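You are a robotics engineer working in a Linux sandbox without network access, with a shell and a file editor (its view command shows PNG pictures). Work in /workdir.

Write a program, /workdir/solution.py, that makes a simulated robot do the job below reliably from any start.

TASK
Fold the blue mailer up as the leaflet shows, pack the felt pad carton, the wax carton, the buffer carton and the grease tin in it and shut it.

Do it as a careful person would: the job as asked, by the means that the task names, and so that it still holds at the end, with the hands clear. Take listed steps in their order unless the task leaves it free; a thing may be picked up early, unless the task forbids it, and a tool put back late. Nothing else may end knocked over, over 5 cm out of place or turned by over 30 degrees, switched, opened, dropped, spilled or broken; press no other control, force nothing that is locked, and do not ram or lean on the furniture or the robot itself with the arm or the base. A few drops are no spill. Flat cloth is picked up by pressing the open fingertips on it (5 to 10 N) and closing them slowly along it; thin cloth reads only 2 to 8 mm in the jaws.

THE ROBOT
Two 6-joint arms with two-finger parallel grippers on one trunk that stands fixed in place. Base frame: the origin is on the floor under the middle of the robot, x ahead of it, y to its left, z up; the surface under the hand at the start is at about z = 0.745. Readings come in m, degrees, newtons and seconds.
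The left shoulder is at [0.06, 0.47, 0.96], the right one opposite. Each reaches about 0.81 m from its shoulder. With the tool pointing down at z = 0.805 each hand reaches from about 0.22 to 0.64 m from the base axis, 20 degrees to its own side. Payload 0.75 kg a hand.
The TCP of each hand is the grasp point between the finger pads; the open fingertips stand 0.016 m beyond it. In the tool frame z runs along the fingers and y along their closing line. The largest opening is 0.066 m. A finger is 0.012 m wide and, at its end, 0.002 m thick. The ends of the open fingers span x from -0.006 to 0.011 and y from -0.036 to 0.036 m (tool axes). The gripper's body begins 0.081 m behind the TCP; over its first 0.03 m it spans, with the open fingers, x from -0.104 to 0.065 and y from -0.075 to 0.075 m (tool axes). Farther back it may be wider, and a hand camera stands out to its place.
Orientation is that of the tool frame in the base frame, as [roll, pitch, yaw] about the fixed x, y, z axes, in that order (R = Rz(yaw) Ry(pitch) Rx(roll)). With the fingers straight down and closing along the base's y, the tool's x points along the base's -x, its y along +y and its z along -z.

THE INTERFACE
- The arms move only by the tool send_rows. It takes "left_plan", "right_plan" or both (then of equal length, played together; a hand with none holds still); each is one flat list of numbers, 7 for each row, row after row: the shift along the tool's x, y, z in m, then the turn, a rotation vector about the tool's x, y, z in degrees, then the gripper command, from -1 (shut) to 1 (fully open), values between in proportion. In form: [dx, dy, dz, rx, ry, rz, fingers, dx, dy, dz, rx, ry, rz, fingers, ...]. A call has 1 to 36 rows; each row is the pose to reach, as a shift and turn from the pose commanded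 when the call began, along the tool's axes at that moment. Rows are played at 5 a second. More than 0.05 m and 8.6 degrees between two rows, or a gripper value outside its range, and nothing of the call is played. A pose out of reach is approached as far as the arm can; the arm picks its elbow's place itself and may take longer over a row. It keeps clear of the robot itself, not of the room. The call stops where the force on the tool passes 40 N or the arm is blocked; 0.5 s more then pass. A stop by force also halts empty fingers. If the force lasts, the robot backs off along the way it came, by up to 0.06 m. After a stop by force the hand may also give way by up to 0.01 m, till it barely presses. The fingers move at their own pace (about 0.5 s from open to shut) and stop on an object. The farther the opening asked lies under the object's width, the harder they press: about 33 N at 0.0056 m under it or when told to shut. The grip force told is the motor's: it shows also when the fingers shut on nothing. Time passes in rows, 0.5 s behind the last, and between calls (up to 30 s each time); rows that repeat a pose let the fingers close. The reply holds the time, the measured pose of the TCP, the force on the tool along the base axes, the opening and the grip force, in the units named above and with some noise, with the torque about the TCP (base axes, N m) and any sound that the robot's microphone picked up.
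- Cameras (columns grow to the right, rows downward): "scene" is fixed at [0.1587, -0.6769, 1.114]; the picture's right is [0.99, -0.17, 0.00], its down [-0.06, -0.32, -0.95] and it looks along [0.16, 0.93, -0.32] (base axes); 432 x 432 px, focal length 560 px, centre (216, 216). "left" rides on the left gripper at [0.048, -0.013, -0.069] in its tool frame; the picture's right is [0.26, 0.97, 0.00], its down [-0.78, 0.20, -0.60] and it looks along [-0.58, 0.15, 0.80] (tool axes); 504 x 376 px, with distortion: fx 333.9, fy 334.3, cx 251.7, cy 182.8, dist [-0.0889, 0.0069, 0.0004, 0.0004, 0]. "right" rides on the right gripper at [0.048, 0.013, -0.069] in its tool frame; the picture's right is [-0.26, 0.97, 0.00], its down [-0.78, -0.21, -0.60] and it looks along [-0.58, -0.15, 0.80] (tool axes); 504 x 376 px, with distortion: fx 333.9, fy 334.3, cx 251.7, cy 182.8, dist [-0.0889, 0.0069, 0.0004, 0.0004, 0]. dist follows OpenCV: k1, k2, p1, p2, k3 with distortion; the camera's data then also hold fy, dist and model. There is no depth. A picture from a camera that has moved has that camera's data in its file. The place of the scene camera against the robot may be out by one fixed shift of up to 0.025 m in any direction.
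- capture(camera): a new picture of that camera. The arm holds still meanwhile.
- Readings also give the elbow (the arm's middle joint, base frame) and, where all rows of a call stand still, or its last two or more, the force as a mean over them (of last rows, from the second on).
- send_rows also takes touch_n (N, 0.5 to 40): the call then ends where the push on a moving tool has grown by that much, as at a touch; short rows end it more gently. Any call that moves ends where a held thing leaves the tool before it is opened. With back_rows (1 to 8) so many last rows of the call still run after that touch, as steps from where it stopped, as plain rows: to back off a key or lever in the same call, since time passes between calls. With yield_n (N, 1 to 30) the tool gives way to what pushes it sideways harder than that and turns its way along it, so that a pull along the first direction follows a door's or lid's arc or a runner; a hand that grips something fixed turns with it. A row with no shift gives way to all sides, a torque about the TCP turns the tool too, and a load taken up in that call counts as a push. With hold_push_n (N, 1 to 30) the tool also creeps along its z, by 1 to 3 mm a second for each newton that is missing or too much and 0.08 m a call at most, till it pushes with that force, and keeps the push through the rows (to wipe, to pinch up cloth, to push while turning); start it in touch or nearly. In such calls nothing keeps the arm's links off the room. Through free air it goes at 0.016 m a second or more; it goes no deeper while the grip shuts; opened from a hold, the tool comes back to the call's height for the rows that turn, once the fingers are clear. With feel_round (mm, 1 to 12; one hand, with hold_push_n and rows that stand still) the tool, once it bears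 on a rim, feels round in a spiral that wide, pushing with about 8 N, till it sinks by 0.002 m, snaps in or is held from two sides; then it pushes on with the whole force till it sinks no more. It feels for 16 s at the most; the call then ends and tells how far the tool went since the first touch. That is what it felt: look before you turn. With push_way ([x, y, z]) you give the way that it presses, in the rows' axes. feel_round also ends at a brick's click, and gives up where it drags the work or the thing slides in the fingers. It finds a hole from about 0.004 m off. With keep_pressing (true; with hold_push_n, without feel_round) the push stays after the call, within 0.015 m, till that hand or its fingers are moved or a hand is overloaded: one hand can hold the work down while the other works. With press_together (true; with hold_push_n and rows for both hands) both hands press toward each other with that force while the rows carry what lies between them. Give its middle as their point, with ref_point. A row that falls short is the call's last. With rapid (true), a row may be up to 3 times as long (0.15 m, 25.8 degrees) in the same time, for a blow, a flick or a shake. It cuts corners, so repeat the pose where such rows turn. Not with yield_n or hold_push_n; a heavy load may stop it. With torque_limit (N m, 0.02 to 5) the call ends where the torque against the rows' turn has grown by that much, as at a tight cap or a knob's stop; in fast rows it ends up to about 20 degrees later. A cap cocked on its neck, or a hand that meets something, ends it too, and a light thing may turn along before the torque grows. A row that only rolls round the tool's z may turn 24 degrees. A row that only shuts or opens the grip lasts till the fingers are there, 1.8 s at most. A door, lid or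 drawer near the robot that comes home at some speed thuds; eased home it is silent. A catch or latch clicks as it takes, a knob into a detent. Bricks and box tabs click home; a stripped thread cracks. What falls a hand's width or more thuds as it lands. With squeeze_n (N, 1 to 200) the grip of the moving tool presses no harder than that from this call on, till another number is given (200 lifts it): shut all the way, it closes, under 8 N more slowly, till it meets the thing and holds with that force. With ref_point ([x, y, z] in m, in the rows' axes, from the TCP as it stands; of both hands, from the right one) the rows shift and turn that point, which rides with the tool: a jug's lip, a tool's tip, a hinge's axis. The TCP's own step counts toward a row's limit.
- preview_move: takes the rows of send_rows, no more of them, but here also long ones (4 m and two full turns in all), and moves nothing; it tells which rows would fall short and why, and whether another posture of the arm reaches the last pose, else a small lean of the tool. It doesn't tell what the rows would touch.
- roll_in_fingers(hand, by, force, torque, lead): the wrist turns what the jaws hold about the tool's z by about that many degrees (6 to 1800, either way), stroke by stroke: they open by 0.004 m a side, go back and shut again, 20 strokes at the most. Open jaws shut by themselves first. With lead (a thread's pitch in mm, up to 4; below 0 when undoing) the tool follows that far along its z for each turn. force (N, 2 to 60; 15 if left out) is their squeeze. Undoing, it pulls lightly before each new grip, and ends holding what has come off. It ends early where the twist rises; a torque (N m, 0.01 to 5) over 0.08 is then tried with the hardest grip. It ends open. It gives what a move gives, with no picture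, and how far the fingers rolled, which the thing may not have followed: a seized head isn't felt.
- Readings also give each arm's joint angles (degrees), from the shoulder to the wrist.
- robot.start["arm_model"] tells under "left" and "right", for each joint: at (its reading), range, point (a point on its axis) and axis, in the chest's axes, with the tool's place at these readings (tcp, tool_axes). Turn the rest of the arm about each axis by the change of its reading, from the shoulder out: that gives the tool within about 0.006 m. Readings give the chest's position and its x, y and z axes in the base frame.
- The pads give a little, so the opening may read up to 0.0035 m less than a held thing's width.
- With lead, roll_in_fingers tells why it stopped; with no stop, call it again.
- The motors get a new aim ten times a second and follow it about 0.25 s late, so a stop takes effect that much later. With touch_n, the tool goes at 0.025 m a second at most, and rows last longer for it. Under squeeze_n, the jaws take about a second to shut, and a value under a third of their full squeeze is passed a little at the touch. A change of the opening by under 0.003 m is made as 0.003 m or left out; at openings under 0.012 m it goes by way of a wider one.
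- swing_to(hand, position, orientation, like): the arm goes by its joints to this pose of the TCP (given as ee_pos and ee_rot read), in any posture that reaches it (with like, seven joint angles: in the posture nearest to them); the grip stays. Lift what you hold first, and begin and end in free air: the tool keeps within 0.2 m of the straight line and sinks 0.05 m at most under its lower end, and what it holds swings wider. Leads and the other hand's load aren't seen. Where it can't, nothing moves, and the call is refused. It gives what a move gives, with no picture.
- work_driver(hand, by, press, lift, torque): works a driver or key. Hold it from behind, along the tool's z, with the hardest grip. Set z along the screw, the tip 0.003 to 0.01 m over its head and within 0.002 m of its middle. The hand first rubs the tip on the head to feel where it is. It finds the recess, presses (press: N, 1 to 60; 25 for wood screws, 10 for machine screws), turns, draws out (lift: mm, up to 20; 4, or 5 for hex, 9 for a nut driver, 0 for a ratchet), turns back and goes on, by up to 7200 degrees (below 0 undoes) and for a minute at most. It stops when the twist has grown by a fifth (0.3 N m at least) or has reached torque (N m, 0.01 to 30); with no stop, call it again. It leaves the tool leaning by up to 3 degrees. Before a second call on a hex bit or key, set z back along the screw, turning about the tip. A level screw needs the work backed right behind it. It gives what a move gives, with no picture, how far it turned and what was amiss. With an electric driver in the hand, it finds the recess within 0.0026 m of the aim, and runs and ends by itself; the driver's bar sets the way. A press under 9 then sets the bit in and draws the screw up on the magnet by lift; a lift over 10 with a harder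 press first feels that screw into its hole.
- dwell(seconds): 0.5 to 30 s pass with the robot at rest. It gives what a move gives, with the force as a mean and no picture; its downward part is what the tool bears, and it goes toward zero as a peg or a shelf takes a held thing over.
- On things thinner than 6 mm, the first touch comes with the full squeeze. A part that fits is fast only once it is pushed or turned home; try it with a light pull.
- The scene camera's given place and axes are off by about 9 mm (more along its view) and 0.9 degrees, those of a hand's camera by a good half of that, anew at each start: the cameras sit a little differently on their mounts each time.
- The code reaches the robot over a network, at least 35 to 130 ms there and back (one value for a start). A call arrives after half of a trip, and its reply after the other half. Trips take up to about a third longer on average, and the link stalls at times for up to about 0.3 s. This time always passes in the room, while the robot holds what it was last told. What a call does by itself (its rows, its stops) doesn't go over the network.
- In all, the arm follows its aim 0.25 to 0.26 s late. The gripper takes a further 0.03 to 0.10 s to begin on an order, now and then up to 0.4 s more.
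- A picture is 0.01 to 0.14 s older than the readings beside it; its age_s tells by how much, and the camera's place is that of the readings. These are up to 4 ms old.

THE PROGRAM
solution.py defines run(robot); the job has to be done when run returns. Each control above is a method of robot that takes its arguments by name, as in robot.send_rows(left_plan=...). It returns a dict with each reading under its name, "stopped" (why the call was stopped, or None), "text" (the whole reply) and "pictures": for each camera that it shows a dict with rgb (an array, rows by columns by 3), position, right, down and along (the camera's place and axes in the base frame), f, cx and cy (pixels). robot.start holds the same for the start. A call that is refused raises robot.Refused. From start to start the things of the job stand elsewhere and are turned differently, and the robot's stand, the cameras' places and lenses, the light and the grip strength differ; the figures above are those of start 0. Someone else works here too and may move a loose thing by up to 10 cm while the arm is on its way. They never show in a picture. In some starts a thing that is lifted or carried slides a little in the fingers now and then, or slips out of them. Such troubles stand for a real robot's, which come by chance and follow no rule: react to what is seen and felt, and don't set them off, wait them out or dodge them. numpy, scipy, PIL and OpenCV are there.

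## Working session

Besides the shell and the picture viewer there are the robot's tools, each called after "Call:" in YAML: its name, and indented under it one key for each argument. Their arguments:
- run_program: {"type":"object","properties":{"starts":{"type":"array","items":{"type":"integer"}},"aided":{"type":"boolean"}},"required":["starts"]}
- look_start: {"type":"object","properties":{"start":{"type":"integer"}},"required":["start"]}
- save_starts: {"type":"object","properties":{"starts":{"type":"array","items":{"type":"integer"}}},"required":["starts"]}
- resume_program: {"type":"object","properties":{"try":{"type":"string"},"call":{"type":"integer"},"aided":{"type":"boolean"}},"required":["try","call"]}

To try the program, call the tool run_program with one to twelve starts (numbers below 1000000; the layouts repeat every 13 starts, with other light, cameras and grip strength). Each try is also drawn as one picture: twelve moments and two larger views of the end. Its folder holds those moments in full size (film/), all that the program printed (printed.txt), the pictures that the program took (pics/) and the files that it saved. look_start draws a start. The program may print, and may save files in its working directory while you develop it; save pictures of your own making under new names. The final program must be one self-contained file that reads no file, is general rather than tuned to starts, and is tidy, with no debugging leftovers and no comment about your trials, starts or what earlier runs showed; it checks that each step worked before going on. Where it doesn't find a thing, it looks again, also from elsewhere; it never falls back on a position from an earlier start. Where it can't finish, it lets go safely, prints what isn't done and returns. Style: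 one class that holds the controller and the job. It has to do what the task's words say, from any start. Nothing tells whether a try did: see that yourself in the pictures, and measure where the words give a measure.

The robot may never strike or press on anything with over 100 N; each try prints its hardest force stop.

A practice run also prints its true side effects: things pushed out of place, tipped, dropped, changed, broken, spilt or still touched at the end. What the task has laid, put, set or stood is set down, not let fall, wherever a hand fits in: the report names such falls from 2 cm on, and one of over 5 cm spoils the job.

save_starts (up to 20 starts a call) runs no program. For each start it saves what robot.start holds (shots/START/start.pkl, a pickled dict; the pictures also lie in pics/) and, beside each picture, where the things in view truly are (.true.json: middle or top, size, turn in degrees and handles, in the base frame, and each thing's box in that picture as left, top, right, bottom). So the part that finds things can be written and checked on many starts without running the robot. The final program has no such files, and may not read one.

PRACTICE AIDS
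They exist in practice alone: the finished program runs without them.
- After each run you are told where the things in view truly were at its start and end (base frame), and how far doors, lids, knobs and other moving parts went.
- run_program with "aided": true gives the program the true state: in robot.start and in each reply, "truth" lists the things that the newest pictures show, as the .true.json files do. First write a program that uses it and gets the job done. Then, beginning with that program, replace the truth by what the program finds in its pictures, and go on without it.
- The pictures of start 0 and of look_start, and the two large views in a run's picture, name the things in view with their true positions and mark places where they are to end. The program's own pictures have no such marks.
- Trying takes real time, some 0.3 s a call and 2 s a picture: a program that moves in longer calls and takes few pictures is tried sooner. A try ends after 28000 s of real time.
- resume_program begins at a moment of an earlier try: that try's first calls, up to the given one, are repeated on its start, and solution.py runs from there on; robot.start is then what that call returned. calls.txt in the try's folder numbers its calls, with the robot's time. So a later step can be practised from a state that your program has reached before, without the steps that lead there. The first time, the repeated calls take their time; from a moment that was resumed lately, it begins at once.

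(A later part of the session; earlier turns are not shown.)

```bash
cd /workdir; ls; ls s dev; wc -l s/*; tail -30 runs/079_start4/calls.txt
```

```text
dev
pics
runs
s
shots
solution.py
start0
dev:
base.py
cam.py
ctl.py
devx.py
dry.py
dry2.py
e1.py
e10.py
e11.py
e12.py
e13.py
e14.py
e15.py
e16.py
e17.py
e18.py
e19.py
e2.py
e20.py
e21.py
e22.py
e23.py
e24.py
e25.py
e26.py
e27.py
e28.py
e29.py
e3.py
e30.py
e31.py
e32.py
e33.py
e34.py
e35.py
e36.py
e37.py
e38.py
e39.py
e4.py
e40.py
e5.py
e6.py
e7.py
e8.py
e9.py
errfit.py
g1.py
geo.py
kin.py
lay.py
mk.sh
mk2.sh
old_job_66.py
old_job_74.py
old_job_T.py
old_job_fork.py
old_job_splint.py
outline.py
outline2.py
p.sh
sheet.py
srch.py
sysid.py
true4.py

s:
00_head.py
10_init.py
20_geometry.py
30_motion.py
40_plan.py
50_job.py
   55 s/00_head.py
   23 s/10_init.py
  150 s/20_geometry.py
  117 s/30_motion.py
  117 s/40_plan.py
  281 s/50_job.py
  743 total
387 656.0 s send_rows
388 656.0 s capture
389 657.4 s send_rows
390 658.9 s send_rows
391 659.0 s capture
392 661.6 s send_rows
393 663.4 s send_rows
394 664.4 s send_rows
395 665.4 s send_rows
396 666.4 s send_rows
397 667.3 s send_rows
398 668.7 s send_rows
399 668.7 s capture
400 672.9 s send_rows
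401 674.3 s send_rows
402 676.5 s send_rows
403 678.0 s send_rows
404 679.4 s send_rows
405 681.0 s send_rows
406 682.3 s send_rows
407 683.6 s send_rows
408 684.8 s send_rows
409 685.7 s send_rows
410 686.7 s send_rows
411 687.6 s send_rows
412 689.6 s send_rows
413 690.7 s send_rows
414 691.4 s swing_to
415 692.2 s swing_to
416 692.3 s capture
```

```bash
cd /workdir; cat s/00_head.py s/10_init.py s/20_geometry.py s/30_motion.py
```

```text
"""Folds a roll-end mailer, packs four goods in it and shuts it.

Lengths are in mm, angles in degrees, forces in N. The mailer's frame has u toward the lid, v to the left
and z up from the table. A panel's angle is 0 when it lies flat in its parent's plane and 90 when folded.
"""
import re

import cv2
import numpy as np
from scipy.optimize import least_squares
from scipy.sparse.csgraph import dijkstra
from scipy.spatial import cKDTree
from scipy.spatial.transform import Rotation

HANDS = ("left", "right")
SIDE = {"left": 1, "right": -1}
TABLE = 745.0
CARD = 3.0
OPEN = 66.0

# The arms: shoulder places, joint ranges, and how the joints give under weight, friction and load.
SHOULDER = {"left": np.array([60.0, 470, 960]), "right": np.array([60.0, -470, 960])}
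JOINT_RANGE = np.array([[-175, -104, 2, -175, -103, -175], [175, 70, 178, 175, 126, 175]])
STIFFNESS = np.radians([92, 265, 227, 37, 37, 15]) * 1000
FRICTION = np.array([0.22, 0.53, 0.43, 0.2, 0.15, 0.2])
SAG = np.array([0, 0.145, 0.13, 0.75, 0.6, 0]) / 1000
PLATFORM = (172, 840)

# The gripper behind its fingers, as boxes in the tool frame: lowest and highest corner.
HAND_BOXES = np.array([[[-33, -75, -111], [33, 75, -81]], [[-112, -22, -140], [-33, 22, -96]],
                       [[30, -30, -105], [65, 30, -64]], [[-35, -35, -235], [35, 35, -111]]], "f")

# The blank. Each panel: parent, a point of its hinge, its direction away from the hinge, its outline.
EAR = [(63, 100), (124.5, 100), (122.4, 132.2), (108.7, 157.3), (67, 157.3), (63, 155.3)]
PANELS = {
    "base": (None, (0, 0), (0, 0), [(-61.5, -103.4), (61.5, -103.4), (61.5, 103.4), (-61.5, 103.4)]),
    "front wall": ("base", (-61.5, 0), (-1, 0), [(-61.5, 100), (-126.4, 100), (-126.4, 10), (-119.4, 7),
                   (-116.5, 0), (-119.4, -7), (-126.4, -10), (-126.4, -100), (-61.5, -100)]),
    "back wall": ("base", (61.5, 0), (1, 0), [(61.5, -100), (126.3, -100), (126.3, 100), (61.5, 100)]),
    "lid": ("back wall", (126.3, 0), (1, 0), [(126.3, -92), (246.3, -92), (246.3, 92), (126.3, 92)]),
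    "flap": ("lid", (246.3, 0), (1, 0), [(246.3, 87), (285.3, 87), (295.2, 83.7), (302.4, 75.4), (304.5, 65),
             (304.5, -65), (302.4, -75.4), (295.2, -83.7), (285.3, -87), (246.3, -87)])}
for side, sign in SIDE.items():
    for name, parent, hinge, outline in (
            ("front ear", "front wall", 100, [(-u, v) for u, v in EAR]),
            ("back ear", "back wall", 100, EAR),
            ("wing", "lid", 92, [(129.2, 92), (239.5, 92), (219.9, 147.7), (180.1, 147.8), (157.6, 133.3),
                                 (142, 119.1), (133.3, 105.7)]),
            ("outer wall", "base", 103.4, [(-63, 103.4), (63, 103.4), (63, 168.3), (-63, 168.3)]),
            ("wall top", f"{side} outer wall", 168.3, [(-59, 168.3), (59, 168.3), (59, 175), (-59, 175)]),
            ("inner wall", f"{side} wall top", 175, [(-59, 175), (59, 175), (55.9, 238.6), (-55.9, 238.6)])):
        PANELS[f"{side} {name}"] = (parent, (0, sign * hinge), (0, sign), [(u, sign * v) for u, v in outline])


class MailerPacker:
    def __init__(self, robot):
        self.robot = robot
        self.last = robot.start
        self.random = np.random.default_rng(0)
        self.offset = {hand: np.zeros(6) for hand in HANDS}
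        self.shift = {hand: np.zeros(3) for hand in HANDS}
        self.bias = {hand: np.zeros(6) for hand in HANDS}
        self.slack = {hand: np.zeros(6) for hand in HANDS}
        self.force = {hand: np.zeros(3) for hand in HANDS}
        self.opening = {hand: OPEN for hand in HANDS}
        self.sent = {hand: self.read_pose(hand) for hand in HANDS}
        self.joints = {hand: self.read_joints(hand) for hand in HANDS}
        self.place = np.zeros(3)
        self.angles = dict.fromkeys(PANELS, 0.0)
        self.obstacles = {}
        self.carried = None
        self.panel_points = {name: self.fill(panel[3]) for name, panel in PANELS.items()}
        self.hand_points = self.hand_surface()
        leans = [(x, y) for x in range(-60, 61, 10) for y in range(-60, 61, 10) if np.hypot(x, y) <= 61]
        self.turns = np.array([self.lean(np.degrees(np.arctan2(y, x)), np.hypot(x, y), 0)
                               @ self.about(2, np.degrees(np.arctan2(y, x)) + spin)
                               for x, y in leans for spin in range(0, 360, 15)])

    # ---- geometry ----

    @staticmethod
    def about(axis, angle):
        """Rotation matrices about the x, y or z axis (0, 1, 2)."""
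        angle = np.radians(angle)
        i, j = (axis + 1) % 3, (axis + 2) % 3
        turn = np.zeros(np.shape(angle) + (3, 3))
        turn[..., axis, axis] = 1
        turn[..., i, i] = turn[..., j, j] = np.cos(angle)
        turn[..., j, i], turn[..., i, j] = np.sin(angle), -np.sin(angle)
        return turn

    def lean(self, toward, tilt, roll):
        """A tool whose fingers lean from straight down toward a heading; at roll 0 its camera leads."""
        return self.about(2, toward) @ self.about(1, -np.asarray(tilt)) @ self.about(2, roll) * [1, -1, -1]

    def links(self, hand, joints):
        """The TCP, the tool's axes, and the origin and frame of each joint."""
        q = np.moveaxis(joints, -1, 0)
        sign = -SIDE[hand]
        frames = [self.about(2, sign * q[0])]
        for axis, angle in ((1, q[1]), (1, q[2] - 90), (0, sign * q[3]), (1, q[4]), (0, sign * q[5])):
            frames.append(frames[-1] @ self.about(axis, angle))
        elbow = SHOULDER[hand] + frames[1] @ [59.55, 0, 300]
        wrist = elbow + frames[2] @ [300, 0, 0]
        origins = [SHOULDER[hand], SHOULDER[hand], elbow, wrist, wrist, wrist]
        return wrist + frames[5] @ [200, 0, 0], frames[5] @ self.about(1, 90), origins, frames

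    def pose_of(self, hand, joints):
        """Where the tool truly is when the joints read so."""
        position, axes = self.links(hand, joints + self.offset[hand])[:2]
        return position + self.shift[hand], axes

    def joints_for(self, hand, position, axes, near):
        """The joint readings at which the tool truly has this pose; NaN where it is out of reach.

        Of the wrist's two postures, that nearer to the joints given is taken; with near = 1 or -1, that bent so.
        """
        wrist = position - self.shift[hand] - 200 * axes[..., 2] - SHOULDER[hand]
        x, y, z = np.moveaxis(wrist, -1, 0)
        span, upper = np.linalg.norm(wrist, axis=-1), np.hypot(59.55, 300)
        span = np.where(span < upper + 299, span, np.nan)
        waist, rise = np.degrees(np.arctan2(y, x)), np.degrees(np.arctan2(z, np.hypot(x, y)))
        lift = np.degrees(np.arccos(np.clip((upper ** 2 + span ** 2 - 300 ** 2) / (2 * upper * span), -1, 1)))
        drop = np.degrees(np.arccos(np.clip((300 ** 2 + span ** 2 - upper ** 2) / (600 * span), -1, 1)))
        shoulder = np.degrees(np.arctan2(300, 59.55)) - rise - lift
        rest = self.about(1, rise - drop) @ self.about(2, -waist) @ axes @ self.about(1, -90)
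        forearm, pitch, roll = np.degrees([np.arctan2(rest[..., 1, 0], -rest[..., 2, 0]),
                                           np.arccos(np.clip(rest[..., 0, 0], -1, 1)),
                                           np.arctan2(rest[..., 0, 1], rest[..., 0, 2])])
        sign = -SIDE[hand]
        down, up = (np.stack([sign * waist, shoulder, drop - rise - shoulder + 90, sign * a, b, sign * c], -1) - self.offset[hand]
                    for a, b, c in ((forearm, pitch, roll), (forearm % 360 - 180, -pitch, roll % 360 - 180)))
        if np.ndim(near) == 0:
            return down if near > 0 else up
        return np.where((np.abs(down - near).sum(-1) < np.abs(up - near).sum(-1))[..., None], down, up)

    def to_base(self, points, place=None):
        """Points of the mailer's frame in the robot's base frame."""
        x, y, heading = self.place if place is None else place
        return np.asarray(points, float) @ self.about(2, heading).T + [x, y, TABLE]

    def to_mailer(self, points):
        return (np.asarray(points, float) - [*self.place[:2], TABLE]) @ self.about(2, self.place[2])

    def fold(self, angles):
        """For each panel, the turn and shift that take it from the flat blank to its folded place."""
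        frames = {"base": (np.eye(3), np.zeros(3))}
        for name, (parent, hinge, (du, dv), _) in list(PANELS.items())[1:]:
            own = self.about(0, dv * angles[name]) if dv else self.about(1, -du * angles[name])
            hinge = np.array([*hinge, CARD / 2])
            turn, shift = frames[parent]
            frames[name] = (turn @ own, turn @ (hinge - own @ hinge) + shift)
        return frames

    def underside(self, name, u, v, angles):
        """The folded place of a point on a panel's underside, and the way in which a push there folds it."""
        turn, shift = self.fold({**self.angles, **angles})[name]
        return turn @ [u, v, 0] + shift, turn[:, 2]

    @staticmethod
    def fill(outline):
        """Points along a panel's outline and over its middle plane."""
        outline = np.array(outline, "f")
        (u0, v0), (u1, v1) = outline.min(0), outline.max(0)
        points = [(u, v) for u in np.arange(u0 + 6, u1, 12) for v in np.arange(v0 + 6, v1, 12)
                  if cv2.pointPolygonTest(outline, (float(u), float(v)), False) > 0]
        for a, b in zip(outline, np.roll(outline, 1, 0)):
            points += list(np.linspace(a, b, int(np.linalg.norm(a - b) / 6) + 1, endpoint=False))
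        return np.c_[points, np.full(len(points), CARD / 2)]

    @staticmethod
    def hand_distance(x, y, z, opening):
        """How far points of the tool frame lie from the fingers and from the rest of the gripper."""
        back = 16 - z
        taper = np.clip(back, 0, 60)
        across = np.abs(y) - np.float32(opening / 2)
        fingers = np.maximum(np.maximum(-back, back - 97), np.maximum(
            0.93 * (np.abs(x - 2) - 6 - 0.367 * taper),
            np.maximum(0.91 * (across - 2 - 0.45 * taper), 0.1 * taper - across)))
        body = np.inf
        for low, high in HAND_BOXES:
            (cx, cy, cz), (hx, hy, hz) = (low + high) / 2, (high - low) / 2
            body = np.minimum(body, np.maximum(np.maximum(np.abs(x - cx) - hx, np.abs(y - cy) - hy),
                                               np.abs(z - cz) - hz))
        return fingers, body

    def hand_surface(self):
        """Points on the gripper's body, and on one finger of the shut gripper, in the tool frame."""
        body = np.vstack([np.stack(np.meshgrid(*[np.linspace(a, b, int((b - a) / 22) + 2) for a, b in box.T]),
                                   -1).reshape(-1, 3) for box in HAND_BOXES])
        finger = [(2 + x * (6 + 0.367 * min(back, 60)), y * (2 + 0.45 * min(back, 60)), 16 - back)
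                  for back in range(0, 97, 12) for x in (-1, 0, 1) for y in (0, 1)]
        return body, np.array(finger)

    def hand_cloud(self, position, axes, opening):
        body, finger = self.hand_points
        finger = finger + [0, opening / 2, 0]
        return np.vstack([body, finger, finger * [1, -1, 1]]) @ axes.T + position

    def surroundings(self, hand, angles=None, touch=()):
        """Points, in the base frame, on all that a hand has to keep clear of, and on what it may touch."""
        other = HANDS[hand == "left"]
        clouds = {**self.obstacles, other: self.hand_cloud(*self.pose_of(other, self.read_joints(other)), self.opening[other])}
        for name, (turn, shift) in self.fold({**self.angles, **(angles or {})}).items():
            points = self.panel_points[name] @ turn.T + shift
            clouds[name] = self.to_base(points[points[:, 2] > 2 * CARD])
        return (np.vstack([points for name, points in clouds.items() if name not in touch]),
                np.vstack([np.zeros((0, 3))] + [clouds[name] for name in touch if name in clouds]))

    def room(self, hand, joints, opening, clouds):
        """For arm postures: the gap round the fingers, round the rest, and from fingers to what they may touch."""
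        position, axes, origins, _ = self.links(hand, joints + self.offset[hand])
        position = position + self.shift[hand]
        corners = axes @ self.hand_points[0].T + position[:, :, None]
        body = np.minimum(corners[:, 2] - TABLE - CARD,
                          np.maximum(corners[:, 0] - PLATFORM[0], corners[:, 2] - PLATFORM[1])).min(1)
        forearm = origins[3] + np.array([0, 0.2, 0.4, 0.6])[:, None, None] * (origins[2] - origins[3])
        body = np.minimum(body, cKDTree(np.vstack(clouds)).query(forearm)[0].min(0) - 45)
        gaps = []
        for points in clouds:
            points = points[cKDTree(position - 100 * axes[..., 2]).query(points, distance_upper_bound=170)[0] < 170]
            local = [points.astype("f") @ axes[..., k].T.astype("f") - (position * axes[..., k]).sum(1).astype("f")
                     for k in range(3)]
            near, rest = (gap.min(0, initial=99) - CARD / 2 for gap in self.hand_distance(*local, opening))
            gaps.append(near)
            body = np.minimum(body, rest)
        return gaps[0], body, gaps[1]

    # ---- moving the arms ----

    @staticmethod
    def other(hand):
        return HANDS[hand == "left"]

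    def read_pose(self, hand):
        return (np.array(self.last[f"{hand}_ee_pos"]) * 1000,
                Rotation.from_euler("xyz", self.last[f"{hand}_ee_rot"], degrees=True).as_matrix())

    def read_joints(self, hand):
        """The joint readings, taken from the tool's pose, which is told more finely."""
        position, axes = self.read_pose(hand)
        near = np.delete(self.last[f"{hand}_joint angles"], 2) - self.offset[hand]
        return self.joints_for(hand, position + self.shift[hand], axes, near) + self.offset[hand]

    def fingertip(self, hand, finger=0):
        """Where the end of a finger (-1, 1), or the middle between both, now is in the mailer's frame."""
        position, axes = self.pose_of(hand, self.read_joints(hand))
        return self.to_mailer(position + axes @ [2, finger * self.last[f"{hand}_width"] * 500, 16])

    def aim(self, hand, joints, force):
        """The pose to command so that the soft joints come to these readings while the tool pushes so."""
        position, axes, origins, frames = self.links(hand, joints)
        sign = -SIDE[hand]
        pivots = [frame[:, k] * s for frame, k, s in zip(frames, (2, 1, 1, 0, 1, 0), (sign, 1, 1, sign, 1, sign))]
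        masses = ((0.79, origins[1] + frames[1] @ [20, 0, 230]), (0.32, origins[2] + frames[2] @ [105, 0, 0]),
                  (0.41, origins[2] + frames[2] @ [250, 0, 0]), (0.115, origins[3] + frames[4] @ [46, 0, 10]),
                  (0.6, position + axes @ [-25, 0, -95]))
        weight = [sum(np.cross(centre - origins[j], [0, 0, -9.81 * mass]) @ pivots[j]
                      for mass, centre in masses[max(j - 1, 0):]) for j in range(6)]
        load = (np.cross(pivots, position - np.array(origins)) @ force) / STIFFNESS
        return self.links(hand, joints - SAG * weight + FRICTION * self.slack[hand] + load + self.bias[hand])[:2]

    def play(self, hand, rows, rest=1, **how):
        """Sends rows of joint readings, opening and force to one arm; a stop on the way raises RuntimeError."""
        rows = rows + rows[-1:] * rest
        while rows:
            origin, frame = previous = self.sent[hand]
            plan, batch, turned = [], [], np.zeros(3)
            while rows and len(plan) < 36 and np.linalg.norm(turned) < 85:
                joints, opening, force = rows[0]
                self.slack[hand] = np.clip(self.slack[hand] + (joints - self.joints[hand]) / 0.15, -1, 1)
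                self.joints[hand], self.opening[hand], self.force[hand] = rows[0]
                position, axes = self.aim(hand, joints, force)
                turn = Rotation.from_matrix(previous[1].T @ axes).as_rotvec(degrees=True)
                share = 1 / max(1, np.linalg.norm(position - previous[0]) / 48, np.linalg.norm(turn) / 7.6)
                previous = (previous[0] + share * (position - previous[0]),
                            previous[1] @ Rotation.from_rotvec(share * turn, degrees=True).as_matrix())
                turned = Rotation.from_matrix(frame.T @ previous[1]).as_rotvec(degrees=True)
                plan.append([*(frame.T @ (previous[0] - origin) / 1000), *turned, opening / 33 - 1])
                batch.append(rows[0])
                rows = rows[int(share == 1):]
            self.last = self.robot.send_rows(**{f"{hand}_plan": np.ravel(plan).tolist()}, **how)
            self.sent[hand] = previous
            stopped = self.last["stopped"] or ("out of reach" if "out of reach" in self.last["text"] else None)
            if stopped:
                aims = {each: (self.joints[each], self.opening[each], self.force[each]) for each in HANDS}
                for each in HANDS:
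                    self.anchor(each)
                if "left the tool" not in stopped or self.carried:
                    raise RuntimeError(f"the {hand} arm was stopped: {stopped}")
                self.play(self.other(hand), [aims[self.other(hand)]], 0)
                rows = batch[int(re.search(r"row (\d+)", stopped)[1]) - 1:] + rows

    def anchor(self, hand):
        """Commands a hand to stay where it is, without a push: after a stop its command is not known."""
        self.swing(hand, self.read_joints(hand))

    def swing(self, hand, joints):
        """Takes an arm by its joints to these readings."""
        self.joints[hand], self.force[hand], self.slack[hand] = joints, np.zeros(3), np.zeros(6)
        position, axes = self.sent[hand] = self.aim(hand, self.joints[hand], self.force[hand])
        self.last = self.robot.swing_to(
            hand=hand, position=(position / 1000).tolist(), like=np.insert(self.joints[hand], 2, 0).tolist(),
            orientation=Rotation.from_matrix(axes).as_euler("xyz", degrees=True).tolist())

    def grip(self, hand, opening, rest=2, squeeze=200):
        """Moves the fingers only."""
        self.play(hand, [(self.joints[hand], opening, self.force[hand])], rest, squeeze_n=squeeze)

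    def follow(self, hand, targets, pace=12, rest=1):
        """Moves the TCP along straight lines through (position, axes, opening, force), at pace mm a row."""
        rows, joints = [], self.joints[hand]
        start = (*self.pose_of(hand, self.joints[hand]), self.opening[hand], self.force[hand])
        for target in targets:
            turn = Rotation.from_matrix(start[1].T @ target[1]).as_rotvec()
            count = int(max(np.linalg.norm(target[0] - start[0]) / pace, np.degrees(np.linalg.norm(turn)) / 6)) + 1
            for share in np.arange(1, count + 1) / count:
                position, _, opening, force = (a + share * (b - a) for a, b in zip(start[:4], target))
                axes = start[1] @ Rotation.from_rotvec(share * turn).as_matrix()
                joints = self.joints_for(hand, position, axes, joints)
                rows.append((joints, opening, force))
            start = target
        joints = np.array([self.joints[hand]] + [row[0] for row in rows])
        if not np.abs(np.diff(joints, axis=0)).max() < 60:
            raise RuntimeError(f"the {hand} arm cannot follow its way")
        self.play(hand, rows, rest)

    def nudge(self, hand, by=(0, 0, 0), opening=None, force=None, **how):
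        """Shifts the hand along the mailer's axes, and changes its opening or its push."""
        position, axes = self.pose_of(hand, self.joints[hand])
        turn = self.about(2, self.place[2])
        self.follow(hand, [(position + turn @ by, axes, self.opening[hand] if opening is None else opening,
                            self.force[hand] if force is None else turn @ force)], **how)

    def settle(self, hand):
        """Trims the aim of a hand in free air till it stands where it should."""
        for _ in range(4):
            wanted, found = self.joints[hand], self.read_joints(hand)
            if np.linalg.norm(self.pose_of(hand, wanted)[0] - self.pose_of(hand, found)[0]) < 0.8:
                break
            error = np.where(np.abs(wanted - found) > 0.06, wanted - found, 0)
            self.bias[hand] += 0.7 * error * (np.abs(self.slack[hand]) > 0.5)
            self.slack[hand] = np.where(error != 0, np.sign(error), self.slack[hand])
            self.play(hand, [(wanted, self.opening[hand], self.force[hand])])
```

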